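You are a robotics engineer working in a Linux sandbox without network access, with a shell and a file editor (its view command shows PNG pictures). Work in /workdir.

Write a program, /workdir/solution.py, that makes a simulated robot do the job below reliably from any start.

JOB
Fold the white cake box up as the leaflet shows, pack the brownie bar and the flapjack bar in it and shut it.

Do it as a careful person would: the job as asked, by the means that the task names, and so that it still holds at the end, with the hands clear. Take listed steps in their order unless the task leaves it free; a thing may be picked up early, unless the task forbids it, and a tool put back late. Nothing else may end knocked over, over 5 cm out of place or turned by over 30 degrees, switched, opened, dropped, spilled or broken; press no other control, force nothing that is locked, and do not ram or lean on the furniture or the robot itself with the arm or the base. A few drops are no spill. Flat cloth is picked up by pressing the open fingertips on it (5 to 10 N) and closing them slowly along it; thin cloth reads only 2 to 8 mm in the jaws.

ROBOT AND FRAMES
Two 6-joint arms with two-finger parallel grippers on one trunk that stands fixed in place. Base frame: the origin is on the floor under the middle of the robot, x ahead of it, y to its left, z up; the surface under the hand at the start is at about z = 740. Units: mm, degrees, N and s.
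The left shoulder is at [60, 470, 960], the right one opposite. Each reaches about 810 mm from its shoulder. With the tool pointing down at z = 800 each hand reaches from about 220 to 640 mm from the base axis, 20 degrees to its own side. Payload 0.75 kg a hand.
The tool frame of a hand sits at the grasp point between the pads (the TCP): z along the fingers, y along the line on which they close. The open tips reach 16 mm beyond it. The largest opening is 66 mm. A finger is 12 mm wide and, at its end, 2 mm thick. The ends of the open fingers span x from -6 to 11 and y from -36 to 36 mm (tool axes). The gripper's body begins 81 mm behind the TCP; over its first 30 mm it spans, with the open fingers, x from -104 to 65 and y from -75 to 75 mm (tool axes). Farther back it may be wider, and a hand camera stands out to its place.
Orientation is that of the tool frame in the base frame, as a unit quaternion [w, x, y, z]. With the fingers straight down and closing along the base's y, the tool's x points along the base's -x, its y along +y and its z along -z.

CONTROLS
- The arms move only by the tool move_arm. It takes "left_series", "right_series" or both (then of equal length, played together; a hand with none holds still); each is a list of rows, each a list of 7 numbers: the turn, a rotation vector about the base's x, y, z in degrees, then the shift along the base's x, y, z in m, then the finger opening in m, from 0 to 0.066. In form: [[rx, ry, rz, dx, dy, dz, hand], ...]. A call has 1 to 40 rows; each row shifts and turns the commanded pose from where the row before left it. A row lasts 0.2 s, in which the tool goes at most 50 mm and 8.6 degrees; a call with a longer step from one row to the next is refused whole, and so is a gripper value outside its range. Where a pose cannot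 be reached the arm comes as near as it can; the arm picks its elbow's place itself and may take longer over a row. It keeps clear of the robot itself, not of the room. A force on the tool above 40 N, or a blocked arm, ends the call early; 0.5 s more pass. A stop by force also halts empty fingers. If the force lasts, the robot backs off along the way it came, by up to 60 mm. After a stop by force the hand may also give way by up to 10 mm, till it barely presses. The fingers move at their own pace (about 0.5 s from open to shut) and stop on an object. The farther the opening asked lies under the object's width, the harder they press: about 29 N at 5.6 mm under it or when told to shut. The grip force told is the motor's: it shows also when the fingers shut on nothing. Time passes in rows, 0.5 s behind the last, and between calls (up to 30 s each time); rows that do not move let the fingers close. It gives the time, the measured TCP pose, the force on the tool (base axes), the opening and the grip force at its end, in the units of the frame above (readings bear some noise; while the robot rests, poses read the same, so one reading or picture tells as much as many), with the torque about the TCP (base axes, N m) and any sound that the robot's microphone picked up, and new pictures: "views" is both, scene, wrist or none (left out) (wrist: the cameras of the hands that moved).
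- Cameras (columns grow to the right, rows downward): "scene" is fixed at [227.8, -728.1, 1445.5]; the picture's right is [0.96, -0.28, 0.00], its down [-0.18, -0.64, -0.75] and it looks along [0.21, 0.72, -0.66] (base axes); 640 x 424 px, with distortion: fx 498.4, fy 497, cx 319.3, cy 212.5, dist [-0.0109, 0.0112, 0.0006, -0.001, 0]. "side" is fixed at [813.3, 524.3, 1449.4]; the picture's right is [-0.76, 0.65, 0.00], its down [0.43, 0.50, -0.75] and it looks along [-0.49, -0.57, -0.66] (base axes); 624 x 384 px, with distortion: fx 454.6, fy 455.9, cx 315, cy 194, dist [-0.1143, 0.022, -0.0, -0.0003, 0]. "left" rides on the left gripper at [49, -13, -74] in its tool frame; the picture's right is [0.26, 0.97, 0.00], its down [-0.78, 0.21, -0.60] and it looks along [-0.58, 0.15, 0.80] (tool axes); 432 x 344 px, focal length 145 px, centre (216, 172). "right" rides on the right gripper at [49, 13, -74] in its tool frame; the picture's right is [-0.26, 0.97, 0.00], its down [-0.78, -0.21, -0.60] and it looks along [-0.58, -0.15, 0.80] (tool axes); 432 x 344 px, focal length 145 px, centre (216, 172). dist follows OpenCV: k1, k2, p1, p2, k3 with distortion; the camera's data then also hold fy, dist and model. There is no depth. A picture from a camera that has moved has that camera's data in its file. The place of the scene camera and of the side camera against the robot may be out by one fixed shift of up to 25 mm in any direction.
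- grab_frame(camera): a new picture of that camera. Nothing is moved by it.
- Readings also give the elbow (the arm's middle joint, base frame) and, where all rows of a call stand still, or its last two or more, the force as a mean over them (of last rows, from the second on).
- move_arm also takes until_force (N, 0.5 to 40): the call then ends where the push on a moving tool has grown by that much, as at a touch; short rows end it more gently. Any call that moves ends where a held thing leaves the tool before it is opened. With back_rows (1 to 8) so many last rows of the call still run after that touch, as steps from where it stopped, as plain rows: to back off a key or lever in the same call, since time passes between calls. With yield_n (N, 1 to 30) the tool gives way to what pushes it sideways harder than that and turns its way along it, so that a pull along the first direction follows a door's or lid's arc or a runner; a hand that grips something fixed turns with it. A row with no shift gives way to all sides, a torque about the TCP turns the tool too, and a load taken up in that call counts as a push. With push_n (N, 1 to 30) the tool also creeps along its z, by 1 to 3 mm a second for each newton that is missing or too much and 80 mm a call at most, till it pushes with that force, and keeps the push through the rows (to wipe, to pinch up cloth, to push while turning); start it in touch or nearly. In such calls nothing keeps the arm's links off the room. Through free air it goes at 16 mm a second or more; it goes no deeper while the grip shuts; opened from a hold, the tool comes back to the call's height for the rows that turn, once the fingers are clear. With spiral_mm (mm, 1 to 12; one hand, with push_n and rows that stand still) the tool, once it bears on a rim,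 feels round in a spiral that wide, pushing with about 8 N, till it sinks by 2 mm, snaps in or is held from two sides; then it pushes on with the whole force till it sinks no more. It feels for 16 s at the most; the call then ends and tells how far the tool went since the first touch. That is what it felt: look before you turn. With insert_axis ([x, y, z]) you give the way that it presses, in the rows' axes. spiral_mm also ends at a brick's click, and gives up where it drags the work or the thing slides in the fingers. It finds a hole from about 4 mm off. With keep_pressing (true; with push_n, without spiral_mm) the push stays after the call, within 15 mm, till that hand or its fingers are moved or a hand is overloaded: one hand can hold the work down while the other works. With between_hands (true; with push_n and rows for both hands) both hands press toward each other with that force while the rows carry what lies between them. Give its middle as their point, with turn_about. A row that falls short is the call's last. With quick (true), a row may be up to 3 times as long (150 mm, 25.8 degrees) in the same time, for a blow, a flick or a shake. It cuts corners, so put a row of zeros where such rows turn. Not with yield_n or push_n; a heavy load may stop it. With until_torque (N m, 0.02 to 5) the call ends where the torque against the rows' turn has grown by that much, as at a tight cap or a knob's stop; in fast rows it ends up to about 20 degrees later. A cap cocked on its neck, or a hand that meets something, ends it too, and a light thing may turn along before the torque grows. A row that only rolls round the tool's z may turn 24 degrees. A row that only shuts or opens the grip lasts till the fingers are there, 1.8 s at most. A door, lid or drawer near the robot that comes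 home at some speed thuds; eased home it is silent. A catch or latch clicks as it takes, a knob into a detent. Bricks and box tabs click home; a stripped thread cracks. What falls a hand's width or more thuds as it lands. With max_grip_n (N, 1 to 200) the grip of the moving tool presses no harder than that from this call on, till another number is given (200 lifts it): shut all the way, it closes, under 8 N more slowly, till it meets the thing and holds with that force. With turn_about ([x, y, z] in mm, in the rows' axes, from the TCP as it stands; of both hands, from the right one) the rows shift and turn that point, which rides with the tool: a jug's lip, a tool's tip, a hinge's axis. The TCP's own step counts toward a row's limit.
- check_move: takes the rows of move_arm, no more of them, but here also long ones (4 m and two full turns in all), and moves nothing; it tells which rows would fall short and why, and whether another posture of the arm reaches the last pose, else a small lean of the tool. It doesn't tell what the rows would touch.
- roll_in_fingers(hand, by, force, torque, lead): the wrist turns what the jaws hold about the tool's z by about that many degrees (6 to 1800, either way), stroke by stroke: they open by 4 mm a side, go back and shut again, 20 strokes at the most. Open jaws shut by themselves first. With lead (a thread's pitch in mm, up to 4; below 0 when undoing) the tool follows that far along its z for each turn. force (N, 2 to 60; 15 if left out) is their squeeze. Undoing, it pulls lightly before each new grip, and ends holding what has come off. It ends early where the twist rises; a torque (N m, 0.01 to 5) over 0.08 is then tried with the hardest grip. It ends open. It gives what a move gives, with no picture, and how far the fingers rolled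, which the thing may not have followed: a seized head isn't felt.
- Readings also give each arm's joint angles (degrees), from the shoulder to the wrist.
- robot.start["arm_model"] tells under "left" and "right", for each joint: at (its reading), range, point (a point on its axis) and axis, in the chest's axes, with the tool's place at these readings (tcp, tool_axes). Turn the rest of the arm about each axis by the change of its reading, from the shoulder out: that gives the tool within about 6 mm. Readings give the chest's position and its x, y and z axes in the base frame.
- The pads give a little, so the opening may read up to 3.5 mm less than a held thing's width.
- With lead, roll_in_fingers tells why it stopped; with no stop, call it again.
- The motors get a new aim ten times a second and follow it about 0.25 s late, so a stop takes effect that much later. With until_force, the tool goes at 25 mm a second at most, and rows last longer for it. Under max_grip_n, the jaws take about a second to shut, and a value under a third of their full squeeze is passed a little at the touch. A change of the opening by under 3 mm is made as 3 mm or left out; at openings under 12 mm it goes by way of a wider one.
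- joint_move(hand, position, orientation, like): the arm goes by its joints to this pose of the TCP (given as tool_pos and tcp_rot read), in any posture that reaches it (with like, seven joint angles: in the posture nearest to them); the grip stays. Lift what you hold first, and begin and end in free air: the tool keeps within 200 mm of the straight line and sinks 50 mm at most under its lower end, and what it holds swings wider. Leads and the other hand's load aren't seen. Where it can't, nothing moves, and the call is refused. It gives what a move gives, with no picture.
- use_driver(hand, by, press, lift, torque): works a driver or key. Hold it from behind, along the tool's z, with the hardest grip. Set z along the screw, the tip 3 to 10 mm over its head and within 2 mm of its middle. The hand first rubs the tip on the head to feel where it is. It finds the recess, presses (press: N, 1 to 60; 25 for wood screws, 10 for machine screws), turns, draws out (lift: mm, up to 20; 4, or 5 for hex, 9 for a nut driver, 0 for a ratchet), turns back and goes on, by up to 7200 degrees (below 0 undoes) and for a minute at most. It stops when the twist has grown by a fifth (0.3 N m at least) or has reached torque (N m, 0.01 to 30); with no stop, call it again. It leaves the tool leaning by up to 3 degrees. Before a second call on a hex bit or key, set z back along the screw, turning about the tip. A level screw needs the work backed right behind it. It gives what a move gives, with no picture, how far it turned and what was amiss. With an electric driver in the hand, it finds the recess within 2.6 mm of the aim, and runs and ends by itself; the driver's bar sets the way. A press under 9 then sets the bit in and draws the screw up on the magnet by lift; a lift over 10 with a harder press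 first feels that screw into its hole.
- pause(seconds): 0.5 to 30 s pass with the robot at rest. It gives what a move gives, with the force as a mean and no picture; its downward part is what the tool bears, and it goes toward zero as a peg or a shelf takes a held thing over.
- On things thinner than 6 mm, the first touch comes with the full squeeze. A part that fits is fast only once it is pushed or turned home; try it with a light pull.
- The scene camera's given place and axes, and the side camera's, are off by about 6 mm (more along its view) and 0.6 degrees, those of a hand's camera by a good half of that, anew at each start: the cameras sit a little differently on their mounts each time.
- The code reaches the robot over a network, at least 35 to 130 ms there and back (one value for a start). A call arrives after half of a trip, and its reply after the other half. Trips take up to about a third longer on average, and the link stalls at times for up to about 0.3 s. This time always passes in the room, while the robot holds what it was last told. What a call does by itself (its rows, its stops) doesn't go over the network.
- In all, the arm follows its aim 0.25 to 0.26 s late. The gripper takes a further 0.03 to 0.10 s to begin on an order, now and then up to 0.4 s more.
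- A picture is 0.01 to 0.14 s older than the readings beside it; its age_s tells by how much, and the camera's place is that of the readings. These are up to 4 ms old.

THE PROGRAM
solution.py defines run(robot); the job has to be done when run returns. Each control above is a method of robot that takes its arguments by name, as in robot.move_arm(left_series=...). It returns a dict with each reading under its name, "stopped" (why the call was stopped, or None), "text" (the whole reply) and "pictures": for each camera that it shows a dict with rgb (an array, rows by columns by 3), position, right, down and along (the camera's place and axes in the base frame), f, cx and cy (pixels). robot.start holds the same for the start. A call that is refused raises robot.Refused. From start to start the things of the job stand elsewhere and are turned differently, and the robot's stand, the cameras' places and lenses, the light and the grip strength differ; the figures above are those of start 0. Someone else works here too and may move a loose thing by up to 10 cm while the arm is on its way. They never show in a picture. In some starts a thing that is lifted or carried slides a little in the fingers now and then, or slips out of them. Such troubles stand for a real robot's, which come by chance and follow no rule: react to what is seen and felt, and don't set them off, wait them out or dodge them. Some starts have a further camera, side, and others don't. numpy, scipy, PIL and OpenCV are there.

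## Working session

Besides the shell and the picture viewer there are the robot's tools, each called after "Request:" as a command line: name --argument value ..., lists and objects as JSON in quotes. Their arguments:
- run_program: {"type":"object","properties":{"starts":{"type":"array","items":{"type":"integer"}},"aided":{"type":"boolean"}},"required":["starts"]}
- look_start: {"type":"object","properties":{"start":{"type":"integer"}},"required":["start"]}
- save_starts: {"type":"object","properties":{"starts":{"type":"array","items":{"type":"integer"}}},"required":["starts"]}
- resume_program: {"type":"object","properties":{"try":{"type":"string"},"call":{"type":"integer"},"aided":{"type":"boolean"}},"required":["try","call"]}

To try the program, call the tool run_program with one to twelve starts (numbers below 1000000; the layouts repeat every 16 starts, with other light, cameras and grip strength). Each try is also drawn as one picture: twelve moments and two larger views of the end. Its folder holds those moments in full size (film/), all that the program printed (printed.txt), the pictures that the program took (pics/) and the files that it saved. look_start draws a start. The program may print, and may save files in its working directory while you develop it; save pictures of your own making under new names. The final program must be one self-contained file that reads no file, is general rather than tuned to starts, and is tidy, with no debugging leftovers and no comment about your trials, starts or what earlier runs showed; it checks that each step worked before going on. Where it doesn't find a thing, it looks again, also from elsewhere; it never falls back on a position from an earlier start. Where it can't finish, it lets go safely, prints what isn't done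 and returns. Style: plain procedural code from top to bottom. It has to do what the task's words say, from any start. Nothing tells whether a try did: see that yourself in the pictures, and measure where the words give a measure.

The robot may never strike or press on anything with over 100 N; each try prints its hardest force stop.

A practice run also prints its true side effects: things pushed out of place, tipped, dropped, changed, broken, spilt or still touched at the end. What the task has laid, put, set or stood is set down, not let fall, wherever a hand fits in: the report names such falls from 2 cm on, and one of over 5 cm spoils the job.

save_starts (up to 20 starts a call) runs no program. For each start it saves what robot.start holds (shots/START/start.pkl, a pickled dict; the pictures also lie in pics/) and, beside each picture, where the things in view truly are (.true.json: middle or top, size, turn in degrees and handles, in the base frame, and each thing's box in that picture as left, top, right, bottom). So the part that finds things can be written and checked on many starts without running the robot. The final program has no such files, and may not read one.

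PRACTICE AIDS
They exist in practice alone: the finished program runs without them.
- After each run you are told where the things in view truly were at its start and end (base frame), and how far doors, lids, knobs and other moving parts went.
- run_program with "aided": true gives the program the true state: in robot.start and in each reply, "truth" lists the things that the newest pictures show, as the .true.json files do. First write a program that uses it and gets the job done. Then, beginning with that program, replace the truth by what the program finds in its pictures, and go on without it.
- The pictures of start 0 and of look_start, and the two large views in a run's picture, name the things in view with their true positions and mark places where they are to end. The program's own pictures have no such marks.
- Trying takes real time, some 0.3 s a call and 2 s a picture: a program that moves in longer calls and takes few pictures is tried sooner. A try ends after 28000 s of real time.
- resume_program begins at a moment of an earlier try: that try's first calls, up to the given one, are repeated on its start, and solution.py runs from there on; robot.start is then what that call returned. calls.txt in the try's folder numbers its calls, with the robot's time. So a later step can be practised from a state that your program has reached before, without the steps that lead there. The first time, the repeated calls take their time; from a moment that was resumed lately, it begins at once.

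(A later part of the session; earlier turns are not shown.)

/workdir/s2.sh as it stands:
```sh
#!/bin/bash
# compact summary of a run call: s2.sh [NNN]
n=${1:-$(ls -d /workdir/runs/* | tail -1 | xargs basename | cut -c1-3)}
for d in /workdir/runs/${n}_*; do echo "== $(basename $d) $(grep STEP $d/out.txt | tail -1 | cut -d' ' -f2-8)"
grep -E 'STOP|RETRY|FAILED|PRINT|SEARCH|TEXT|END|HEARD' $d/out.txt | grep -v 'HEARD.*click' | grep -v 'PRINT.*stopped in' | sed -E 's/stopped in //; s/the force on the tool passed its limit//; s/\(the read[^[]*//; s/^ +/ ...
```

Request:
run_program --starts '[119,120,121,122,123,124,125,126]' --aided true

```text
start 119: the program ran to its end; ended at 1117 s after 585 calls; force stops 0; side effects: none; picture: runs/107_start119/film.png
truly, at the start (base frame, mm): white cake box middle [342.0, -123.0, 741.0], turned -152.0 degrees; brownie bar middle [281.0, 208.0, 749.0], turned -78.0 degrees; white cake box inside top [343.0, -124.0, 743.0], turned -152.0 degrees; flapjack bar middle [452.0, 204.0, 749.0], turned 167.0 degrees; white cake box front wall middle [289.0, -22.0, 741.0], turned to -0.0 degrees (shut 90.0, open 0.0); white cake box left side middle [438.0, -73.0, 741.0], turned to -0.0 degrees (shut 90.0, open 0.0); white cake box right side middle [246.0, -173.0, 741.0], turned to -0.0 degrees (shut 90.0, open 0.0); white cake box back wall middle [394.0, -223.0, 741.0], turned to -0.0 degrees (shut 90.0, open 0.0); white cake box wall top middle [276.0, 4.0, 741.0], turned to -0.0 degrees (shut 90.0, open 0.0); white cake box left front ear middle [386.0, 27.0, 741.0], turned to -0.0 degrees (shut 90.0, open 0.0); white cake box right front ear middle [194.0, -73.0, 741.0], turned to -0.0 degrees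 (shut 90.0, open 0.0); white cake box inner wall middle [262.0, 30.0, 741.0], turned to -0.0 degrees (shut 90.0, open 0.0); white cake box left back ear middle [490.0, -173.0, 741.0], turned to 0.0 degrees (shut 90.0, open 0.0); white cake box right back ear middle [298.0, -273.0, 741.0], turned to 0.0 degrees (shut 90.0, open 0.0); white cake box lid middle [444.0, -319.0, 741.0], turned to 0.0 degrees (shut 90.0, open 0.0); white cake box left lid wing middle [532.0, -277.0, 741.0], turned to 0.0 degrees (shut 90.0, open 0.0)
truly, at the end (base frame, mm): white cake box middle [390.0, 114.0, 741.0], turned -180.0 degrees; brownie bar middle [389.0, 133.0, 752.0], turned -89.0 degrees; white cake box inside top [390.0, 113.0, 743.0], turned -180.0 degrees; flapjack bar middle [390.0, 73.0, 752.0], turned 91.0 degrees; white cake box wall top middle [390.0, 198.0, 795.0], turned to 87.7 degrees (shut 90.0, open 0.0); white cake box right front ear middle [338.0, 198.0, 768.0], turned to 89.6 degrees (shut 90.0, open 0.0); white cake box front wall middle [390.0, 201.0, 768.0], turned to 89.5 degrees (shut 90.0, open 0.0); white cake box lid flap middle [390.0, 190.0, 775.0], turned to 88.4 degrees (shut 90.0, open 0.0); white cake box inner wall middle [390.0, 194.0, 769.0], turned to 91.5 degrees (shut 90.0, open 0.0); white cake box left front ear middle [442.0, 198.0, 768.0], turned to 89.6 degrees (shut 90.0, open 0.0); white cake box lid middle [390.0, 107.0, 796.0], turned to 91.3 degrees (shut 90.0, open 0.0); white cake box right lid wing middle [314.0, 111.0, 775.0], turned to 93.0 degrees (shut 90.0, open 0.0); white cake box right side middle [308.0, 114.0, 768.0], turned to 90.6 degrees (shut 90.0, open 0.0); white cake box left lid wing middle [463.0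, 111.0, 776.0], turned to 99.5 degrees (shut 90.0, open 0.0); white cake box left side middle [471.0, 114.0, 768.0], turned to 89.5 degrees (shut 90.0, open 0.0); white cake box right back ear middle [338.0, 31.0, 768.0], turned to 90.1 degrees (shut 90.0, open 0.0)
truly, parts that move: white cake box front wall turns from 90 (shut) to 0 (open) degrees: -0 at the start, -0.1 to 90.5 on the way, 89.5 at the end; white cake box left side turns from 90 (shut) to 0 (open) degrees: -0 at the start, -0 to 153.6 on the way, 89.5 at the end; white cake box right side turns from 90 (shut) to 0 (open) degrees: -0 at the start, -0 to 158.2 on the way, 90.6 at the end; white cake box back wall turns from 90 (shut) to 0 (open) degrees: -0 at the start, -0.4 to 90.5 on the way, 87.8 at the end; white cake box wall top turns from 90 (shut) to 0 (open) degrees: -0 at the start, -0 to 93.8 on the way, 87.7 at the end; white cake box left front ear turns from 90 (shut) to 0 (open) degrees: -0 at the start, -53.9 to 147.8 on the way, 89.6 at the end; white cake box right front ear turns from 90 (shut) to 0 (open) degrees: -0 at the start, -69.6 to 149.7 on the way, 89.6 at the end; white cake box inner wall turns from 90 (shut) to 0 (open) degrees: -0 at the start, -0 to 114.6 on the way, 91.5 at the end

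start 120: the program ran to its end; ended at 1100 s after 570 calls; force stops 0; side effects: none; picture: runs/107_start120/film.png
truly, at the start (base frame, mm): white cake box middle [388.0, -192.0, 741.0], turned -165.0 degrees; brownie bar middle [341.0, 130.0, 749.0], turned 17.0 degrees; white cake box inside top [388.0, -194.0, 743.0], turned -165.0 degrees; flapjack bar middle [462.0, 174.0, 749.0], turned 159.0 degrees; white cake box right side middle [283.0, -219.0, 741.0], turned to -0.0 degrees (shut 90.0, open 0.0); white cake box back wall middle [416.0, -302.0, 741.0], turned to -0.0 degrees (shut 90.0, open 0.0); white cake box inner wall middle [344.0, -25.0, 741.0], turned to -0.0 degrees (shut 90.0, open 0.0); white cake box right back ear middle [312.0, -328.0, 741.0], turned to 0.0 degrees (shut 90.0, open 0.0); white cake box front wall middle [359.0, -82.0, 741.0], turned to -0.0 degrees (shut 90.0, open 0.0); white cake box right front ear middle [255.0, -110.0, 741.0], turned to -0.0 degrees (shut 90.0, open 0.0); white cake box left side middle [493.0, -165.0, 741.0], turned to -0.0 degrees (shut 90.0, open 0.0); white cake box wall top middle [352.0, -53.0, 741.0], turned to -0.0 degrees (shut 90.0, open 0.0); white cake box left back ear middle [521.0, -274.0, 741.0], turned to 0.0 degrees (shut 90.0, open 0.0); white cake box left front ear middle [464.0, -56.0, 741.0], turned to -0.0 degrees (shut 90.0, open 0.0); white cake box lid middle [444.0, -406.0, 741.0], turned to 0.0 degrees (shut 90.0, open 0.0); white cake box right lid wing middle [350.0, -434.0, 741.0], turned to 0.0 degrees (shut 90.0, open 0.0)
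truly, at the end (base frame, mm): white cake box middle [398.0, 98.0, 741.0], turned 178.0 degrees; brownie bar middle [401.0, 119.0, 752.0], turned 88.0 degrees; white cake box inside top [397.0, 96.0, 743.0], turned 178.0 degrees; flapjack bar middle [396.0, 55.0, 752.0], turned 88.0 degrees; white cake box wall top middle [400.0, 181.0, 795.0], turned to 89.2 degrees (shut 90.0, open 0.0); white cake box right front ear middle [348.0, 183.0, 768.0], turned to 89.6 degrees (shut 90.0, open 0.0); white cake box front wall middle [400.0, 185.0, 768.0], turned to 89.5 degrees (shut 90.0, open 0.0); white cake box inner wall middle [400.0, 178.0, 768.0], turned to 90.0 degrees (shut 90.0, open 0.0); white cake box lid flap middle [400.0, 173.0, 773.0], turned to 87.5 degrees (shut 90.0, open 0.0); white cake box left front ear middle [453.0, 180.0, 768.0], turned to 89.6 degrees (shut 90.0, open 0.0); white cake box lid middle [397.0, 91.0, 795.0], turned to 92.3 degrees (shut 90.0, open 0.0); white cake box right lid wing middle [322.0, 97.0, 774.0], turned to 93.6 degrees (shut 90.0, open 0.0); white cake box right side middle [316.0, 101.0, 768.0], turned to 89.4 degrees (shut 90.0, open 0.0); white cake box left lid wing middle [471.0, 92.0, 774.0], turned to 100.7 degrees (shut 90.0, open 0.0); white cake box left side middle [479.0, 95.0, 768.0], turned to 89.6 degrees (shut 90.0, open 0.0); white cake box right back ear middle [342.0, 17.0, 768.0], turned to 90.2 degrees (shut 90.0, open 0.0)
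truly, parts that move: white cake box right side turns from 90 (shut) to 0 (open) degrees: -0 at the start, -0 to 156.7 on the way, 89.4 at the end; white cake box back wall turns from 90 (shut) to 0 (open) degrees: -0 at the start, -0.6 to 90.5 on the way, 87.7 at the end; white cake box inner wall turns from 90 (shut) to 0 (open) degrees: -0 at the start, -0 to 119.2 on the way, 90 at the end; white cake box right back ear turns from 90 (shut) to 0 (open) degrees: 0 at the start, -64.9 to 157 on the way, 90.2 at the end; white cake box front wall turns from 90 (shut) to 0 (open) degrees: -0 at the start, -0.2 to 90.5 on the way, 89.5 at the end; white cake box right front ear turns from 90 (shut) to 0 (open) degrees: -0 at the start, -64.9 to 150.8 on the way, 89.6 at the end; white cake box left side turns from 90 (shut) to 0 (open) degrees: -0 at the start, -0 to 159.4 on the way, 89.6 at the end; white cake box wall top turns from 90 (shut) to 0 (open) degrees: -0 at the start, -0.2 to 91.2 on the way, 89.2 at the end

start 121: the program ran to its end; ended at 1146 s after 606 calls; force stops 0; side effects: none; picture: runs/107_start121/film.png
truly, at the start (base frame, mm): white cake box middle [292.0, -20.0, 741.0], turned -151.0 degrees; brownie bar middle [293.0, 217.0, 749.0], turned 57.0 degrees; white cake box inside top [293.0, -21.0, 743.0], turned -151.0 degrees; flapjack bar middle [421.0, 199.0, 749.0], turned 5.0 degrees; white cake box back wall middle [348.0, -119.0, 741.0], turned to -0.0 degrees (shut 90.0, open 0.0); white cake box left side middle [386.0, 33.0, 741.0], turned to -0.0 degrees (shut 90.0, open 0.0); white cake box left back ear middle [441.0, -65.0, 741.0], turned to 0.0 degrees (shut 90.0, open 0.0); white cake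 box left front ear middle [330.0, 131.0, 741.0], turned to -0.0 degrees (shut 90.0, open 0.0); white cake box right side middle [198.0, -73.0, 741.0], turned to -0.0 degrees (shut 90.0, open 0.0); white cake box right back ear middle [253.0, -171.0, 741.0], turned to 0.0 degrees (shut 90.0, open 0.0); white cake box front wall middle [236.0, 79.0, 741.0], turned to -0.0 degrees (shut 90.0, open 0.0); white cake box lid middle [401.0, -213.0, 741.0], turned to 0.0 degrees (shut 90.0, open 0.0); white cake box inner wall middle [207.0, 130.0, 741.0], turned to -0.0 degrees (shut 90.0, open 0.0); white cake box left lid wing middle [487.0, -167.0, 741.0], turned to 0.0 degrees (shut 90.0, open 0.0); white cake box wall top middle [221.0, 105.0, 741.0], turned to -0.0 degrees (shut 90.0, open 0.0); white cake box right front ear middle [142.0, 25.0, 741.0], turned to -0.0 degrees (shut 90.0, open 0.0)
truly, at the end (base frame, mm): white cake box middle [404.0, 99.0, 741.0], turned 179.0 degrees; brownie bar middle [405.0, 118.0, 752.0], turned 89.0 degrees; white cake box inside top [404.0, 97.0, 743.0], turned 179.0 degrees; flapjack bar middle [402.0, 57.0, 752.0], turned -91.0 degrees; white cake box wall top middle [405.0, 182.0, 794.0], turned to 92.8 degrees (shut 90.0, open 0.0); white cake box right front ear middle [353.0, 183.0, 768.0], turned to 89.6 degrees (shut 90.0, open 0.0); white cake box front wall middle [405.0, 186.0, 768.0], turned to 89.5 degrees (shut 90.0, open 0.0); white cake box lid flap middle [405.0, 174.0, 773.0], turned to 87.8 degrees (shut 90.0, open 0.0); white cake box inner wall middle [405.0, 178.0, 768.0], turned to 86.4 degrees (shut 90.0, open 0.0); white cake box left front ear middle [457.0, 181.0, 767.0], turned to 89.6 degrees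 (shut 90.0, open 0.0); white cake box lid middle [404.0, 92.0, 795.0], turned to 91.9 degrees (shut 90.0, open 0.0); white cake box right lid wing middle [328.0, 97.0, 774.0], turned to 93.5 degrees (shut 90.0, open 0.0); white cake box right side middle [322.0, 100.0, 768.0], turned to 89.9 degrees (shut 90.0, open 0.0); white cake box left lid wing middle [477.0, 94.0, 775.0], turned to 100.1 degrees (shut 90.0, open 0.0); white cake box left side middle [485.0, 97.0, 768.0], turned to 91.3 degrees (shut 90.0, open 0.0); leaflet middle [675.0, -229.0, 873.0], turned -99.0 degrees
truly, parts that move: white cake box back wall turns from 90 (shut) to 0 (open) degrees: -0 at the start, -0.6 to 90.5 on the way, 87.7 at the end; white cake box left side turns from 90 (shut) to 0 (open) degrees: -0 at the start, -0 to 159 on the way, 91.3 at the end; white cake box left back ear turns from 90 (shut) to 0 (open) degrees: 0 at the start, -71.8 to 160 on the way, 92.2 at the end; white cake box left front ear turns from 90 (shut) to 0 (open) degrees: -0 at the start, -71.9 to 152.3 on the way, 89.6 at the end; white cake box right side turns from 90 (shut) to 0 (open) degrees: -0 at the start, -0 to 154.3 on the way, 89.9 at the end; white cake box right back ear turns from 90 (shut) to 0 (open) degrees: 0 at the start, -56.9 to 159.3 on the way, 90.4 at the end; white cake box front wall turns from 90 (shut) to 0 (open) degrees: -0 at the start, -0.1 to 90.5 on the way, 89.5 at the end; white cake box lid turns from 90 (shut) to 0 (open) degrees: 0 at the start, -0.1 to 91.9 on the way, 91.9 at the end

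start 122: the program ran to its end; ended at 1100 s after 565 calls; force stops 0; side effects: none; picture: runs/107_start122/film.png
truly, at the start (base frame, mm): white cake box middle [425.0, -81.0, 741.0], turned 176.0 degrees; brownie bar middle [322.0, 174.0, 749.0], turned -9.0 degrees; white cake box inside top [425.0, -83.0, 743.0], turned 176.0 degrees; flapjack bar middle [457.0, 212.0, 749.0], turned -56.0 degrees; white cake box inner wall middle [439.0, 91.0, 741.0], turned to -0.0 degrees (shut 90.0, open 0.0); white cake box wall top middle [436.0, 61.0, 741.0], turned to -0.0 degrees (shut 90.0, open 0.0); white cake box front wall middle [434.0, 32.0, 741.0], turned to -0.0 degrees (shut 90.0, open 0.0); white cake box right front ear middle [326.0, 39.0, 741.0], turned to -0.0 degrees (shut 90.0, open 0.0); white cake box right back ear middle [309.0, -185.0, 741.0], turned to 0.0 degrees (shut 90.0, open 0.0); white cake box right side middle [317.0, -73.0, 741.0], turned to -0.0 degrees (shut 90.0, open 0.0); white cake box back wall middle [417.0, -194.0, 741.0], turned to -0.0 degrees (shut 90.0, open 0.0); white cake box left front ear middle [542.0, 23.0, 741.0], turned to -0.0 degrees (shut 90.0, open 0.0); white cake box right lid wing middle [311.0, -298.0, 741.0], turned to 0.0 degrees (shut 90.0, open 0.0); white cake box lid middle [408.0, -302.0, 741.0], turned to 0.0 degrees (shut 90.0, open 0.0); white cake box left back ear middle [524.0, -202.0, 741.0], turned to 0.0 degrees (shut 90.0, open 0.0); white cake box left side middle [533.0, -90.0, 741.0], turned to -0.0 degrees (shut 90.0, open 0.0)
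truly, at the end (base frame, mm): white cake box middle [396.0, 99.0, 741.0], turned -180.0 degrees; white cake box inside top [396.0, 97.0, 743.0], turned -180.0 degrees; flapjack bar middle [394.0, 57.0, 752.0], turned -90.0 degrees; white cake box wall top middle [395.0, 182.0, 795.0], turned to 87.9 degrees (shut 90.0, open 0.0); white cake box right front ear middle [343.0, 182.0, 768.0], turned to 89.6 degrees (shut 90.0, open 0.0); white cake box front wall middle [395.0, 186.0, 768.0], turned to 89.5 degrees (shut 90.0, open 0.0); white cake box inner wall middle [395.0, 179.0, 769.0], turned to 91.4 degrees (shut 90.0, open 0.0); white cake box lid flap middle [395.0, 174.0, 772.0], turned to 87.1 degrees (shut 90.0, open 0.0); white cake box left front ear middle [447.0, 183.0, 767.0], turned to 89.6 degrees (shut 90.0, open 0.0); white cake box lid middle [396.0, 92.0, 794.0], turned to 92.6 degrees (shut 90.0, open 0.0); white cake box right lid wing middle [320.0, 95.0, 774.0], turned to 93.0 degrees (shut 90.0, open 0.0); white cake box right side middle [314.0, 99.0, 768.0], turned to 89.9 degrees (shut 90.0, open 0.0); white cake box left lid wing middle [469.0, 95.0, 774.0], turned to 99.4 degrees (shut 90.0, open 0.0); white cake box left side middle [477.0, 99.0, 768.0], turned to 91.3 degrees (shut 90.0, open 0.0); white cake box right back ear middle [344.0, 16.0, 768.0], turned to 90.0 degrees (shut 90.0, open 0.0); white cake box back wall middle [396.0, 11.0, 768.0], turned to 87.7 degrees (shut 90.0, open 0.0)
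truly, parts that move: white cake box inner wall turns from 90 (shut) to 0 (open) degrees: -0 at the start, -0 to 118.8 on the way, 91.4 at the end; white cake box wall top turns from 90 (shut) to 0 (open) degrees: -0 at the start, -0 to 97.2 on the way, 87.9 at the end; white cake box front wall turns from 90 (shut) to 0 (open) degrees: -0 at the start, -0.1 to 90.6 on the way, 89.5 at the end; white cake box right front ear turns from 90 (shut) to 0 (open) degrees: -0 at the start, -62 to 148.7 on the way, 89.6 at the end; white cake box right back ear turns from 90 (shut) to 0 (open) degrees: 0 at the start, -61.9 to 157.6 on the way, 90 at the end; white cake box right side turns from 90 (shut) to 0 (open) degrees: -0 at the start, -0 to 155.8 on the way, 89.9 at the end; white cake box back wall turns from 90 (shut) to 0 (open) degrees: -0 at the start, -0.4 to 90.5 on the way, 87.7 at the end; white cake box left front ear turns from 90 (shut) to 0 (open) degrees: -0 at the start, -71.3 to 149.2 on the way, 89.6 at the end

start 123: the program ran to its end; ended at 1271 s after 734 calls; force stops 1, the hardest at 41 N; side effects: none; picture: runs/107_start123/film.png
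truly, at the start (base frame, mm): white cake box middle [359.0, -59.0, 741.0], turned 158.0 degrees; brownie bar middle [312.0, 265.0, 749.0], turned 131.0 degrees; white cake box inside top [358.0, -61.0, 743.0], turned 158.0 degrees; flapjack bar middle [596.0, 224.0, 749.0], turned 162.0 degrees; white cake box right side middle [258.0, -18.0, 741.0], turned to -0.0 degrees (shut 90.0, open 0.0); white cake box right back ear middle [216.0, -122.0, 741.0], turned to 0.0 degrees (shut 90.0, open 0.0); white cake box right front ear middle [301.0, 86.0, 741.0], turned to -0.0 degrees (shut 90.0, open 0.0); white cake box back wall middle [315.0, -164.0, 741.0], turned to -0.0 degrees (shut 90.0, open 0.0); white cake box front wall middle [402.0, 45.0, 741.0], turned to -0.0 degrees (shut 90.0, open 0.0); white cake box wall top middle [413.0, 73.0, 741.0], turned to -0.0 degrees (shut 90.0, open 0.0); white cake box left side middle [459.0, -100.0, 741.0], turned to -0.0 degrees (shut 90.0, open 0.0); white cake box inner wall middle [424.0, 100.0, 741.0], turned to -0.0 degrees (shut 90.0, open 0.0); white cake box left back ear middle [416.0, -205.0, 741.0], turned to 0.0 degrees (shut 90.0, open 0.0); white cake box left front ear middle [501.0, 4.0, 741.0], turned to -0.0 degrees (shut 90.0, open 0.0); white cake box right lid wing middle [183.0, -230.0, 741.0], turned to 0.0 degrees (shut 90.0, open 0.0); white cake box lid middle [274.0, -264.0, 741.0], turned to -0.0 degrees (shut 90.0, open 0.0)
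truly, at the end (base frame, mm): white cake box middle [410.0, -10.0, 741.0], turned 170.0 degrees; brownie bar middle [446.0, 316.0, 749.0], turned 90.0 degrees; white cake box inside top [409.0, -12.0, 743.0], turned 170.0 degrees; flapjack bar middle [539.0, 393.0, 749.0], turned 120.0 degrees; white cake box lid flap middle [353.0, -330.0, 742.0], turned to 0.6 degrees (shut 90.0, open 0.0); white cake box lid middle [371.0, -228.0, 742.0], turned to -0.0 degrees (shut 90.0, open 0.0); white cake box right lid wing middle [274.0, -214.0, 742.0], turned to 0.1 degrees (shut 90.0, open 0.0); white cake box left lid wing middle [466.0, -248.0, 742.0], turned to 0.4 degrees (shut 90.0, open 0.0); white cake box inner wall middle [434.0, 125.0, 811.0], turned to 7.9 degrees (shut 90.0, open 0.0); white cake box wall top middle [431.0, 110.0, 786.0], turned to 0.3 degrees (shut 90.0, open 0.0); white cake box back wall middle [390.0, -121.0, 742.0], turned to 0.0 degrees (shut 90.0, open 0.0); white cake box right back ear middle [342.0, -86.0, 769.0], turned to 82.3 degrees (shut 90.0, open 0.0); white cake box left back ear middle [446.0, -104.0, 768.0], turned to 84.7 degrees (shut 90.0, open 0.0); white cake box right front ear middle [372.0, 82.0, 769.0], turned to 88.3 degrees (shut 90.0, open 0.0); white cake box front wall middle [428.0, 92.0, 762.0], turned to 51.8 degrees (shut 90.0, open 0.0); white cake box left front ear middle [476.0, 62.0, 768.0], turned to 90.9 degrees (shut 90.0, open 0.0)
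truly, parts that move: white cake box right side turns from 90 (shut) to 0 (open) degrees: -0 at the start, -0 to 156.8 on the way, 88.1 at the end; white cake box right back ear turns from 90 (shut) to 0 (open) degrees: 0 at the start, -65.1 to 159.4 on the way, 82.3 at the end; white cake box right front ear turns from 90 (shut) to 0 (open) degrees: -0 at the start, -65.1 to 149.5 on the way, 88.3 at the end; white cake box back wall turns from 90 (shut) to 0 (open) degrees: -0 at the start, -0.2 to 4.2 on the way, 0 at the end; white cake box front wall turns from 90 (shut) to 0 (open) degrees: -0 at the start, -0.1 to 91.3 on the way, 51.8 at the end; white cake box wall top turns from 90 (shut) to 0 (open) degrees: -0 at the start, -8.2 to 24.5 on the way, 0.3 at the end; white cake box left side turns from 90 (shut) to 0 (open) degrees: -0 at the start, -0 to 156.6 on the way, 89.4 at the end; white cake box inner wall turns from 90 (shut) to 0 (open) degrees: -0 at the start, -12.1 to 97.8 on the way, 7.9 at the end

start 124: the program ran to its end; ended at 1152 s after 596 calls; force stops 0; side effects: none; picture: runs/107_start124/film.png
truly, at the start (base frame, mm): white cake box middle [343.0, -166.0, 741.0], turned 160.0 degrees; brownie bar middle [322.0, 100.0, 749.0], turned -9.0 degrees; white cake box inside top [342.0, -167.0, 743.0], turned 160.0 degrees; flapjack bar middle [525.0, 177.0, 749.0], turned 114.0 degrees; white cake box left back ear middle [406.0, -308.0, 741.0], turned to 0.0 degrees (shut 90.0, open 0.0); white cake box inner wall middle [402.0, -3.0, 741.0], turned to -0.0 degrees (shut 90.0, open 0.0); white cake box left lid wing middle [358.0, -410.0, 741.0], turned to 0.0 degrees (shut 90.0, open 0.0);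 white cake box right front ear middle [280.0, -23.0, 741.0], turned to -0.0 degrees (shut 90.0, open 0.0); white cake box left side middle [445.0, -203.0, 741.0], turned to -0.0 degrees (shut 90.0, open 0.0); white cake box wall top middle [392.0, -31.0, 741.0], turned to -0.0 degrees (shut 90.0, open 0.0); white cake box front wall middle [382.0, -59.0, 741.0], turned to -0.0 degrees (shut 90.0, open 0.0); white cake box back wall middle [304.0, -272.0, 741.0], turned to -0.0 degrees (shut 90.0, open 0.0); white cake box lid middle [267.0, -374.0, 741.0], turned to 0.0 degrees (shut 90.0, open 0.0); leaflet middle [736.0, -238.0, 873.0], turned -105.0 degrees; white cake box left front ear middle [483.0, -97.0, 741.0], turned to -0.0 degrees (shut 90.0, open 0.0); white cake box right side middle [241.0, -129.0, 741.0], turned to -0.0 degrees (shut 90.0, open 0.0)
truly, at the end (base frame, mm): white cake box middle [402.0, 97.0, 741.0], turned -179.0 degrees; brownie bar middle [401.0, 118.0, 752.0], turned 92.0 degrees; white cake box inside top [402.0, 95.0, 743.0], turned -179.0 degrees; flapjack bar middle [401.0, 56.0, 752.0], turned 92.0 degrees; white cake box wall top middle [401.0, 181.0, 794.0], turned to 93.5 degrees (shut 90.0, open 0.0); white cake box right front ear middle [349.0, 180.0, 767.0], turned to 89.6 degrees (shut 90.0, open 0.0); white cake box front wall middle [401.0, 184.0, 768.0], turned to 89.5 degrees (shut 90.0, open 0.0); white cake box inner wall middle [401.0, 177.0, 768.0], turned to 86.5 degrees (shut 90.0, open 0.0); white cake box lid flap middle [401.0, 173.0, 772.0], turned to 86.5 degrees (shut 90.0, open 0.0); white cake box lid middle [402.0, 90.0, 794.0], turned to 92.5 degrees (shut 90.0, open 0.0); white cake box right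 lid wing middle [326.0, 92.0, 774.0], turned to 92.2 degrees (shut 90.0, open 0.0); white cake box right side middle [321.0, 96.0, 768.0], turned to 91.3 degrees (shut 90.0, open 0.0); white cake box left lid wing middle [475.0, 95.0, 774.0], turned to 100.3 degrees (shut 90.0, open 0.0); white cake box left side middle [483.0, 98.0, 768.0], turned to 91.4 degrees (shut 90.0, open 0.0); white cake box back wall middle [403.0, 9.0, 768.0], turned to 87.7 degrees (shut 90.0, open 0.0); white cake box left back ear middle [455.0, 15.0, 767.0], turned to 89.8 degrees (shut 90.0, open 0.0)
truly, parts that move: white cake box left back ear turns from 90 (shut) to 0 (open) degrees: 0 at the start, -71.9 to 161.3 on the way, 89.8 at the end; white cake box inner wall turns from 90 (shut) to 0 (open) degrees: -0 at the start, -0 to 111.2 on the way, 86.5 at the end; white cake box left lid wing turns from 90 (shut) to 0 (open) degrees: 0 at the start, 0 to 168.6 on the way, 100.3 at the end; white cake box right front ear turns from 90 (shut) to 0 (open) degrees: -0 at the start, -63.1 to 150.5 on the way, 89.6 at the end; white cake box left side turns from 90 (shut) to 0 (open) degrees: -0 at the start, -0 to 159 on the way, 91.4 at the end; white cake box wall top turns from 90 (shut) to 0 (open) degrees: -0 at the start, -0.1 to 97.3 on the way, 93.5 at the end; white cake box front wall turns from 90 (shut) to 0 (open) degrees: -0 at the start, -0.1 to 90.6 on the way, 89.5 at the end; white cake box back wall turns from 90 (shut) to 0 (open) degrees: -0 at the start, -1 to 90.5 on the way, 87.7 at the end

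start 125: the program ran to its end; ended at 1163 s after 581 calls; force stops 0; side effects: none; picture: runs/107_start125/film.png
truly, at the start (base frame, mm): white cake box middle [364.0, -102.0, 742.0], turned 156.0 degrees; brownie bar middle [355.0, 180.0, 749.0], turned 138.0 degrees; white cake box inside top [363.0, -104.0, 743.0], turned 156.0 degrees; flapjack bar middle [493.0, 163.0, 749.0], turned 89.0 degrees; white cake box back wall middle [318.0, -206.0, 742.0], turned to -0.0 degrees (shut 90.0, open 0.0); white cake box left back ear middle [418.0, -248.0, 742.0], turned to 0.0 degrees (shut 90.0, open 0.0); white cake box left side middle [463.0, -145.0, 742.0], turned to -0.0 degrees (shut 90.0, open 0.0); white cake box lid middle [275.0, -305.0, 741.0], turned to 0.0 degrees (shut 90.0, open 0.0); white cake box right back ear middle [220.0, -162.0, 742.0], turned to 0.0 degrees (shut 90.0, open 0.0); white cake box left lid wing middle [363.0, -347.0, 741.0], turned to 0.0 degrees (shut 90.0, open 0.0); white cake box right side middle [264.0, -59.0, 742.0], turned to 0.0 degrees (shut 90.0, open 0.0); white cake box front wall middle [409.0, 2.0, 742.0], turned to -0.0 degrees (shut 90.0, open 0.0); white cake box right front ear middle [309.0, 44.0, 742.0], turned to -0.0 degrees (shut 90.0, open 0.0); leaflet middle [659.0, -145.0, 873.0], turned -77.0 degrees; white cake box left front ear middle [508.0, -42.0, 742.0], turned to 0.0 degrees (shut 90.0, open 0.0); white cake box right lid wing middle [184.0, -269.0, 742.0], turned to 0.0 degrees (shut 90.0, open 0.0)
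truly, at the end (base frame, mm): white cake box middle [388.0, 106.0, 741.0], turned -180.0 degrees; brownie bar middle [389.0, 127.0, 752.0], turned 89.0 degrees; white cake box inside top [388.0, 104.0, 743.0], turned -180.0 degrees; flapjack bar middle [387.0, 67.0, 752.0], turned 90.0 degrees; white cake box wall top middle [387.0, 189.0, 794.0], turned to 92.2 degrees (shut 90.0, open 0.0); white cake box right front ear middle [335.0, 189.0, 768.0], turned to 89.6 degrees (shut 90.0, open 0.0); white cake box front wall middle [387.0, 193.0, 768.0], turned to 89.5 degrees (shut 90.0, open 0.0); white cake box inner wall middle [387.0, 186.0, 768.0], turned to 87.0 degrees (shut 90.0, open 0.0); white cake box lid flap middle [387.0, 181.0, 771.0], turned to 87.2 degrees (shut 90.0, open 0.0); white cake box left front ear middle [439.0, 190.0, 768.0], turned to 89.6 degrees (shut 90.0, open 0.0); white cake box lid middle [388.0, 99.0, 794.0], turned to 92.6 degrees (shut 90.0, open 0.0); white cake box right lid wing middle [312.0, 102.0, 773.0], turned to 94.0 degrees (shut 90.0, open 0.0); white cake box right side middle [307.0, 105.0, 768.0], turned to 90.4 degrees (shut 90.0, open 0.0); white cake box left lid wing middle [461.0, 103.0, 774.0], turned to 102.4 degrees (shut 90.0, open 0.0); white cake box left side middle [469.0, 107.0, 768.0], turned to 90.3 degrees (shut 90.0, open 0.0); white cake box back wall middle [389.0, 18.0, 768.0], turned to 87.9 degrees (shut 90.0, open 0.0)
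truly, parts that move: white cake box back wall turns from 90 (shut) to 0 (open) degrees: -0 at the start, -0.3 to 90.5 on the way, 87.9 at the end; white cake box left back ear turns from 90 (shut) to 0 (open) degrees: 0 at the start, -68.4 to 160.2 on the way, 92.6 at the end; white cake box left side turns from 90 (shut) to 0 (open) degrees: -0 at the start, -0 to 158 on the way, 90.3 at the end; white cake box lid turns from 90 (shut) to 0 (open) degrees: 0 at the start, -0.1 to 92.6 on the way, 92.6 at the end; white cake box right back ear turns from 90 (shut) to 0 (open) degrees: 0 at the start, -69.2 to 157.3 on the way, 90.9 at the end; white cake box left lid wing turns from 90 (shut) to 0 (open) degrees: 0 at the start, 0 to 172 on the way, 102.4 at the end; white cake box right side turns from 90 (shut) to 0 (open) degrees: 0 at the start, 0 to 158.1 on the way, 90.4 at the end; white cake box front wall turns from 90 (shut) to 0 (open) degrees: -0 at the start, -0.1 to 90.5 on the way, 89.5 at the end

start 126: the program ran to its end; ended at 1112 s after 583 calls; force stops 0; side effects: none; picture: runs/107_start126/film.png
truly, at the start (base frame, mm): white cake box middle [395.0, -107.0, 741.0], turned 160.0 degrees; brownie bar middle [366.0, 159.0, 749.0], turned 84.0 degrees; white cake box inside top [395.0, -108.0, 743.0], turned 160.0 degrees; flapjack bar middle [521.0, 205.0, 749.0], turned -58.0 degrees; white cake box inner wall middle [455.0, 55.0, 741.0], turned to -0.0 degrees (shut 90.0, open 0.0); white cake box right front ear middle [333.0, 36.0, 741.0], turned to -0.0 degrees (shut 90.0, open 0.0); white cake box right side middle [294.0, -69.0, 741.0], turned to -0.0 degrees (shut 90.0, open 0.0); white cake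 box wall top middle [445.0, 28.0, 741.0], turned to -0.0 degrees (shut 90.0, open 0.0); white cake box front wall middle [435.0, 0.0, 741.0], turned to -0.0 degrees (shut 90.0, open 0.0); white cake box back wall middle [356.0, -213.0, 741.0], turned to -0.0 degrees (shut 90.0, open 0.0); white cake box right back ear middle [255.0, -175.0, 741.0], turned to 0.0 degrees (shut 90.0, open 0.0); white cake box left side middle [497.0, -144.0, 741.0], turned to -0.0 degrees (shut 90.0, open 0.0); white cake box left back ear middle [458.0, -250.0, 741.0], turned to 0.0 degrees (shut 90.0, open 0.0); white cake box left front ear middle [536.0, -39.0, 741.0], turned to -0.0 degrees (shut 90.0, open 0.0); white cake box lid middle [319.0, -314.0, 741.0], turned to 0.0 degrees (shut 90.0, open 0.0); white cake box right lid wing middle [226.0, -283.0, 741.0], turned to 0.0 degrees (shut 90.0, open 0.0)
truly, at the end (base frame, mm): white cake box middle [386.0, 105.0, 741.0], turned 179.0 degrees; brownie bar middle [381.0, 123.0, 752.0], turned 90.0 degrees; white cake box inside top [386.0, 103.0, 743.0], turned 179.0 degrees; flapjack bar middle [386.0, 61.0, 752.0], turned -90.0 degrees; white cake box wall top middle [387.0, 188.0, 795.0], turned to 90.0 degrees (shut 90.0, open 0.0); white cake box right front ear middle [335.0, 189.0, 768.0], turned to 89.6 degrees (shut 90.0, open 0.0); white cake box front wall middle [387.0, 192.0, 768.0], turned to 89.5 degrees (shut 90.0, open 0.0); white cake box inner wall middle [387.0, 185.0, 768.0], turned to 90.0 degrees (shut 90.0, open 0.0); white cake box lid flap middle [387.0, 180.0, 770.0], turned to 86.0 degrees (shut 90.0, open 0.0); white cake box left front ear middle [440.0, 188.0, 768.0], turned to 89.6 degrees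 (shut 90.0, open 0.0); white cake box lid middle [386.0, 98.0, 793.0], turned to 92.9 degrees (shut 90.0, open 0.0); white cake box right side middle [305.0, 106.0, 768.0], turned to 89.6 degrees (shut 90.0, open 0.0); white cake box right lid wing middle [310.0, 102.0, 773.0], turned to 91.8 degrees (shut 90.0, open 0.0); white cake box left lid wing middle [460.0, 100.0, 773.0], turned to 99.9 degrees (shut 90.0, open 0.0); white cake box left side middle [468.0, 104.0, 768.0], turned to 89.5 degrees (shut 90.0, open 0.0); white cake box right back ear middle [333.0, 23.0, 768.0], turned to 91.7 degrees (shut 90.0, open 0.0)
truly, parts that move: white cake box inner wall turns from 90 (shut) to 0 (open) degrees: -0 at the start, -0 to 112 on the way, 90 at the end; white cake box right front ear turns from 90 (shut) to 0 (open) degrees: -0 at the start, -43.9 to 148.2 on the way, 89.6 at the end; white cake box right side turns from 90 (shut) to 0 (open) degrees: -0 at the start, -0 to 150.7 on the way, 89.6 at the end; white cake box wall top turns from 90 (shut) to 0 (open) degrees: -0 at the start, -0.3 to 93.8 on the way, 90 at the end; white cake box front wall turns from 90 (shut) to 0 (open) degrees: -0 at the start, -0.1 to 90.5 on the way, 89.5 at the end; white cake box back wall turns from 90 (shut) to 0 (open) degrees: -0 at the start, -1.3 to 90.6 on the way, 87.9 at the end; white cake box right back ear turns from 90 (shut) to 0 (open) degrees: 0 at the start, -43.9 to 158 on the way, 91.7 at the end; white cake box left side turns from 90 (shut) to 0 (open) degrees: -0 at the start, -0 to 158.3 on the way, 89.5 at the end
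```

```bash
cd /workdir; ./s2.sh; n=$(ls -d runs/* | tail -1 | xargs basename | cut -c1-3); for d in runs/${n}_*; do grep LIFT $d/out.txt | sed 's/  LIFT //; s/ True / /' | tr '\n' ' '; echo; done
```

```text
== 107_start119 29 shut ok call 585 t=1116 cpu=3
RETRY bring_blank 1
END RS=91 LS=90 RFE=90 LFE=90 RBE=90 LBE=94 FW=90 WT=88 IW=92 BW=41 LID=91 RW=93 LW=100 LF=88 [-1. 19. 12.] [  0. -41.  12.]
== 107_start120 29 shut ok call 570 t=1099 cpu=3
RETRY bring_blank 1
END RS=89 LS=90 RFE=90 LFE=90 RBE=90 LBE=90 FW=90 WT=89 IW=90 BW=41 LID=92 RW=94 LW=101 LF=88 [ 2. 21. 12.] [ -0. -43.  12.]
== 107_start121 29 shut ok call 606 t=1145 cpu=3
RETRY bring_blank 1
END RS=90 LS=91 RFE=90 LFE=90 RBE=90 LBE=92 FW=90 WT=93 IW=86 BW=41 LID=92 RW=94 LW=100 LF=88 [ 1. 19. 12.] [ -1. -42.  12.]
== 107_start122 29 shut ok call 565 t=1099 cpu=3
END RS=90 LS=91 RFE=90 LFE=90 RBE=90 LBE=90 FW=90 WT=88 IW=91 BW=88 LID=93 RW=93 LW=99 LF=87 [ 0. 21. 12.] [ -2. -42.  12.]
== 107_start123 17 roll_front FAILED call 728 t=1261 cpu=29
RETRY bring_blank 1
STOP 277 lift_flap:1058 row 2 (left hand):  at 41 N [-6.  6.  5.] [0. 1. 2.]
SEARCH [390.5 -18.5  -1.7] -> [390.5 -22.5  -1.7]
RETRY lift_flap IW 1
PRINT Cut short: the inner wall doesn't lie against the front wall
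SEARCH [390.6 -19.3  -2. ] -> [390.6 -15.3  -3.2]
RETRY roll_front 1
STOP 371 roll_front:1199 row 5 (left hand): the held thing left the tool; the commanded pose is now the measu [2. 0. 1.] [-0. -0.  1.]
SEARCH [389.3 -13.9  -2.6] -> [389.3 -45.9  -2.6]
RETRY roll_front 2
STOP 411 roll_front:1199 row 5 (left hand): the held thing left the tool; the commanded pose is now the measu [ 3.  1. -0.] [-0.  0.  1.]
SEARCH [391.   -9.   -3.4] -> [395.  -33.   -3.4]
RETRY roll_front 3
PRINT Cut short: the inner wall doesn't lie against the front wall
SEARCH [393.7 -31.9  -4. ] -> [393.7 -35.9  -5.2]
RETRY roll_front 4
PRINT Cut short: the inner wall doesn't lie against the front wall
SEARCH [394.3 -32.7  -5.3] -> [398.3 -28.7  -5.3]
RETRY roll_front 5
PRINT Cut short: the inner wall doesn't lie against the front wall
SEARCH [399.4 -28.5  -6.1] -> [399.4 -36.5  -6.1]
RETRY roll_front 6
PRINT Cut short: the inner wall doesn't lie against the front wall
SEARCH [385.8 -14.5  -6.4] -> [385.8 -14.5  -7.6]
RETRY roll_front 7
PRINT Cut short: the inner wall doesn't lie against the front wall
SEARCH [386.6 -12.1  -7.4] -> [386.6 -16.1  -8.6]
RETRY roll_front 8
PRINT Cut short: the inner wall doesn't lie against the front wall
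SEARCH [386.2 -12.8  -8.2] -> [386.2 -20.8  -8.2]
RETRY roll_front 9
PRINT Cut short: the inner wall doesn't lie against the front wall
SEARCH [387.8 -18.5  -8.7] -> [391.8 -14.5  -8.7]
RETRY roll_front 10
PRINT Cut short: the inner wall doesn't lie against the front wall
SEARCH [395.7 -13.9  -9. ] -> [395.7 -17.9  -9. ]
RETRY roll_front 11
PRINT Cut short: the inner wall doesn't lie against the front wall
SEARCH [398.4 -17.4  -9.5] -> [402.4 -13.4  -9.5]
STEP 17 roll_front FAILED call 728 t=1261 cpu=29 peak 36 l roll_front:1203>seat_tabs:1227>grip:268 | RBE=82
END RS=88 LS=90 RFE=88 LFE=91 RBE=82 LBE=85 FW=52 WT=0 IW=8 BW=0 LID=-0 RW=0 LW=0 LF=1 [-21. 327.   9.] [ 57. 419.   9.]
== 107_start124 29 shut ok call 596 t=1150 cpu=3
RETRY bring_blank 1
END RS=91 LS=91 RFE=90 LFE=90 RBE=90 LBE=90 FW=90 WT=94 IW=86 BW=88 LID=92 RW=92 LW=100 LF=86 [-1. 21. 12.] [ -2. -41.  12.]
== 107_start125 29 shut ok call 581 t=1162 cpu=3
RETRY bring_blank 1
END RS=90 LS=90 RFE=90 LFE=90 RBE=91 LBE=94 FW=90 WT=92 IW=87 BW=88 LID=93 RW=94 LW=102 LF=87 [ 1. 21. 12.] [ -1. -39.  12.]
== 107_start126 29 shut ok call 583 t=1111 cpu=3
RETRY bring_blank 1
END RS=90 LS=90 RFE=90 LFE=90 RBE=92 LBE=95 FW=90 WT=90 IW=90 BW=41 LID=93 RW=92 LW=100 LF=86 [-5. 18. 12.] [  1. -44.  12.]
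RS [3 w3 g7][-1 w-0 g7]  LS [1 w4 g7][-3 w-4 g10]  IW [2 w1 g7][-3 w-1 g6]  IW [1 w2 g5][-3 w-1 g9]  RW [6 w9 g7][1 w4 g6]  LW [6 w6 g8][-1 w2 g6]  LF [8 w4 g6][3 w1 g7]  
RS [4 w2 g7][-2 w-0 g7]  LS [2 w5 g6][-5 w2 g8]  IW [4 w-0 g6][2 w-4 g7]  IW [1 w2 g7][1 w-5 g9]  RW [7 w4 g7][2 w1 g6]  LW [4 w7 g7][-3 w4 g7]  LF [5 w6 g7][-0 w3 g7]  
RS [1 w5 g5][-3 w1 g6]  LS [3 w2 g5][-5 w-1 g7]  IW [2 w0 g7][-2 w-1 g9]  IW [4 w0 g8][0 w-2 g8]  RW [4 w8 g7][-0 w3 g7]  LW [2 w7 g4][-4 w3 g7]  LF [5 w6 g8][0 w2 g6]  
RS [5 w2 g4][0 w-1 g6]  LS [1 w4 g5][-6 w1 g7]  IW [1 w2 g8][-4 w1 g8]  IW [1 w1 g4][-4 w-1 g8]  RW [6 w4 g8][2 w1 g7]  LW [2 w8 g8][-4 w4 g9]  LF [5 w6 g6][2 w1 g7]  
RS [3 w3 g8][2 w-8 g0]  LS [0 w2 g4][-6 w-0 g6]  IW [5 w-1 g7][-0 w-2 g10][5 w-1 g4][2 w-4 g6]  IW [2 w-1 g8][-1 w-4 g9]  
RS [2 w5 g6][0 w-1 g7]  LS [0 w4 g6][-8 w2 g9]  IW [3 w-1 g4][-1 w-2 g8]  IW [-0 w4 g4][-3 w-0 g8]  RW [5 w7 g6][4 w1 g7]  LW [1 w8 g4][-4 w2 g7]  LF [7 w4 g6][3 w0 g7]  
RS [6 w0 g7][3 w-3 g7]  LS [2 w4 g6][-4 w1 g6]  IW [1 w3 g6][-3 w1 g6]  IW [3 w2 g7][-1 w-0 g8]  RW [6 w6 g7][7 w-2 g7]  LW [2 w8 g4][-6 w5 g7]  LF [6 w7 g5][1 w3 g9]  
RS [5 w2 g5][4 w-3 g8]  LS [1 w3 g5][-5 w-2 g6]  IW [4 w2 g4][-1 w0 g8]  IW [-0 w2 g4][-5 w-0 g8]  RW [6 w6 g7][2 w2 g8]  LW [3 w5 g4][1 w-4 g5]  LF [7 w6 g8][2 w2 g8]  
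```

```bash
cd /workdir; sed -n '/STEP 11 /,/RETRY roll_front 4/p' runs/107_start123/out.txt | cut -c1-190; cat t11.py; cat lg2.py
```

```text
STEP 11 move_on FW ok call 237 t=491 cpu=1 peak 25 l move_on:1314>place_box:1302>draw_box:1289>hold:1013>bear:260 | 
  #241 located [391.9 -11.7  -1.8] dbox [ 3.1  0.7 -0.2] bare 0.002 | 
  #250 located [389.9 -15.1  -1.2] dbox [3.1 1.1 0.2] bare 0.000 | RS=92 LS=92 RBE=90 LBE=87
  #256 ear LFE 90/91
STEP 12 fold_ear 1 1 ok call 257 t=530 cpu=1 peak 26 l fold_ear:1140 | LFE=91
  #261 located [389.4 -16.7  -1.4] dbox [2.6 0.7 0.4] bare 0.006 | 
  #267 ear RFE 85/88
STEP 13 fold_ear -1 1 ok call 268 t=555 cpu=1 peak 24 r fold_ear:1140 | RS=90 RFE=88 RBE=86
  #272 located [390.5 -18.5  -1.7] dbox [ 2.5  0.5 -0.3] bare 0.003 | 
  STOP 277 lift_flap:1058 stopped in row 2 (left hand): the force on the tool passed its limit at 41 N (the readings are  [-6.  6.  5.] [0. 1. 2.]
  PRINT Cut short: stopped in row 2 (left hand): the force on the tool passed its limit at 41 N (the readings are from after the 
  #281 grip back_off:1482 0.00 24.60
  SEARCH [390.5 -18.5  -1.7] -> [390.5 -22.5  -1.7]
  RETRY lift_flap IW 1
  #290 located [390.  -18.4  -1.7] dbox [ 3.   0.4 -0.3] bare 0.000 | IW=12
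  LIFT IW True [5 w-1 g7][-0 w-2 g10][5 w-1 g4][2 w-4 g6] 
STEP 14 lift_flap IW ok call 297 t=605 cpu=2 peak 36 l lift_flap:1057 | IW=17
  #301 located [388.9 -18.5  -1.3] dbox [3.1 0.5 0.3] bare 0.000 | 
  LIFT IW True [2 w-1 g8][-1 w-4 g9] 
STEP 15 lift_flap IW ok call 312 t=626 cpu=0 peak 30 l lift_flap:1045 | IW=22
  #315 located [389.2 -18.6  -1.4] dbox [2.8 0.6 0.4] bare 0.000 FW 1/-0 | 
  #319 located [389.1 -18.7  -1.4] dbox [2.9 0.7 0.4] bare 0.000 | 
  #333 located [390.6 -19.3  -2. ] dbox [1.4 0.3 1. ] bare 0.004 FW 48/42 | FW=42
STEP 16 raise_front ok call 334 t=658 cpu=1 peak 23 r raise_front:1162>hold:1013>bear:260 | 
  #347 grip seat_tabs:1227 15.50 32.70
  PRINT Cut short: the inner wall doesn't lie against the front wall
  #350 grip back_off:1482 1.90 32.90
  #352 grip back_off:1482 0.00 26.00
  SEARCH [390.6 -19.3  -2. ] -> [390.6 -15.3  -3.2]
  RETRY roll_front 1
  #360 located [389.8 -14.2  -2.6] dbox [ 3.2  1.2 -0.4] bare 0.000 FW 47/51 WT 31/6 IW 1/23 | FW=51 WT=6 IW=23
  #364 located [389.3 -13.9  -2.6] dbox [ 3.7  0.9 -0.4] bare 0.002 | 
  STOP 371 roll_front:1199 stopped in row 5 (left hand): the held thing left the tool; the commanded pose is now the measu [2. 0. 1.] [-0. -0.  1.]
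  PRINT Cut short: stopped in row 5 (left hand): the held thing left the tool; the commanded pose is now the measured one
  #375 grip back_off:1482 0.00 26.00
  SEARCH [389.3 -13.9  -2.6] -> [389.3 -45.9  -2.6]
  #385 located [391.5 -43.7  -3.3] dbox [3.5 0.7 0.3] bare 0.002 | WT=-1 IW=19
  #396 located [391.6  -9.1  -3.5] dbox [3.4 1.1 0.5] bare 0.002 | RBE=84 FW=49
  RETRY roll_front 2
  #399 located [391.4  -9.2  -3.4] dbox [3.6 1.2 0.4] bare 0.007 FW 42/49 WT 28/-1 IW -2/19 | 
  #403 located [391.   -9.   -3.4] dbox [4.  1.  0.4] bare 0.010 | 
  STOP 411 roll_front:1199 stopped in row 5 (left hand): the held thing left the tool; the commanded pose is now the measu [ 3.  1. -0.] [-0.  0.  1.]
  PRINT Cut short: stopped in row 5 (left hand): the held thing left the tool; the commanded pose is now the measured one
  #415 grip back_off:1482 0.00 25.90
  SEARCH [391.   -9.   -3.4] -> [395.  -33.   -3.4]
  RETRY roll_front 3
  #423 located [394.1 -32.1  -4. ] dbox [3.9 1.1 0. ] bare 0.006 FW 44/51 WT 27/-2 IW -3/16 | FW=51 IW=16
  #427 located [393.7 -31.9  -4. ] dbox [ 4.3  0.9 -0. ] bare 0.008 | 
  #442 grip seat_tabs:1227 4.10 32.40
  PRINT Cut short: the inner wall doesn't lie against the front wall
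  #445 grip back_off:1482 1.90 32.30
  #447 grip back_off:1482 0.00 23.20
  SEARCH [393.7 -31.9  -4. ] -> [393.7 -35.9  -5.2]
  RETRY roll_front 4
exec(open('lg2.py').read())
V=load(sys.argv[1]); rows=[]
for n in map(int,sys.argv[2:]):
    vs=[vs for m,vs in groups(V) if m==n][0]; nxt=[V[k] for k in sorted(V) if k[0]>n]
    state['folds']=(nxt or vs)[0]['folds']; state['box']=(nxt or vs)[0]['est']; print(state['box'],vs[0]['box'],vs[0]['ang'],{k:round(a) for k,a in state['folds'].items()})
    ims=[]
    for v in vs:
        ot=over_table(v,camera_pose(v))>0
        v['rgb'][v['table']]*=[.6,1,.6]; v['rgb'][v['pale']&ot]*=[.8,.8,1]; im=draw(v,1.2); ims.append(np.pad(im,((0,520-im.shape[0]),(0,0),(0,0))))
    rows.append(np.hstack(ims))
cv2.imwrite('v/a.png',np.vstack(rows))
# offline access to a run's log (new harness)
import pickle,sys,glob
exec(''.join(open(f).read() for f in sorted(glob.glob('/workdir/src/*.py'))))
np.set_printoptions(precision=1,suppress=True,linewidth=250)
exec('\n'.join(l for l in open('/workdir/dev2.py') if l.startswith(('SHORT','NAME'))))
def truth(r):
    t = r.get('truth', [])
    if isinstance(t, dict): t = t['things']
    return {a['name'].replace('white cake box ', '').replace('white cake ', ''): a for a in t}
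def load(run,cp='end'):
    state.clear(); state.update(pickle.load(open(f'/workdir/runs/{run}/cp_{cp}.pkl','rb'))[1]); V={}
    for n,r,q,b,f,w in pickle.load(open(f'/workdir/runs/{run}/log.pkl','rb')):
        for h in HANDS: state[h]['q']=q[h]
        t=truth(r); take_readings(r)
        for v in views_in(r):
            v.update(truth=t,est=b,folds=f,where=w,ang={s:t[k]['now'] for k,s in SHORT.items() if k in t})
            if 'box' in t: v['box']=np.r_[t['box']['centre'][:2],(t['box']['yaw']+360)%360-180]
            V[n,v['name']]=v
    return V
def groups(V):
    """Each look: call, views, and the pose and folds that the program had after it."""
    keys=sorted(V)
    for n,c in keys:
        if c=='scene' and (n+1,'left') in V and (n+2,'right') in V:
            nxt=[V[k] for k in keys if k[0]>n+2]
            yield n+2,[V[n,'scene'],V[n+1,'left'],V[n+2,'right']]
def draw(v,s=2):
    im=cv2.resize((255*(v['rgb']/255)**.7).astype('u1')[...,::-1].copy(),None,fx=s,fy=s)
    for n,(o,A) in folded(state['box'],state['folds']).items():
        for p in project(v,o+BORDERS[n][0]@A.T):
            if abs(p).max()<2000: cv2.circle(im,tuple(((p+.5)*s).astype(int).tolist()),1,(0,0,255),-1)
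    return im
```

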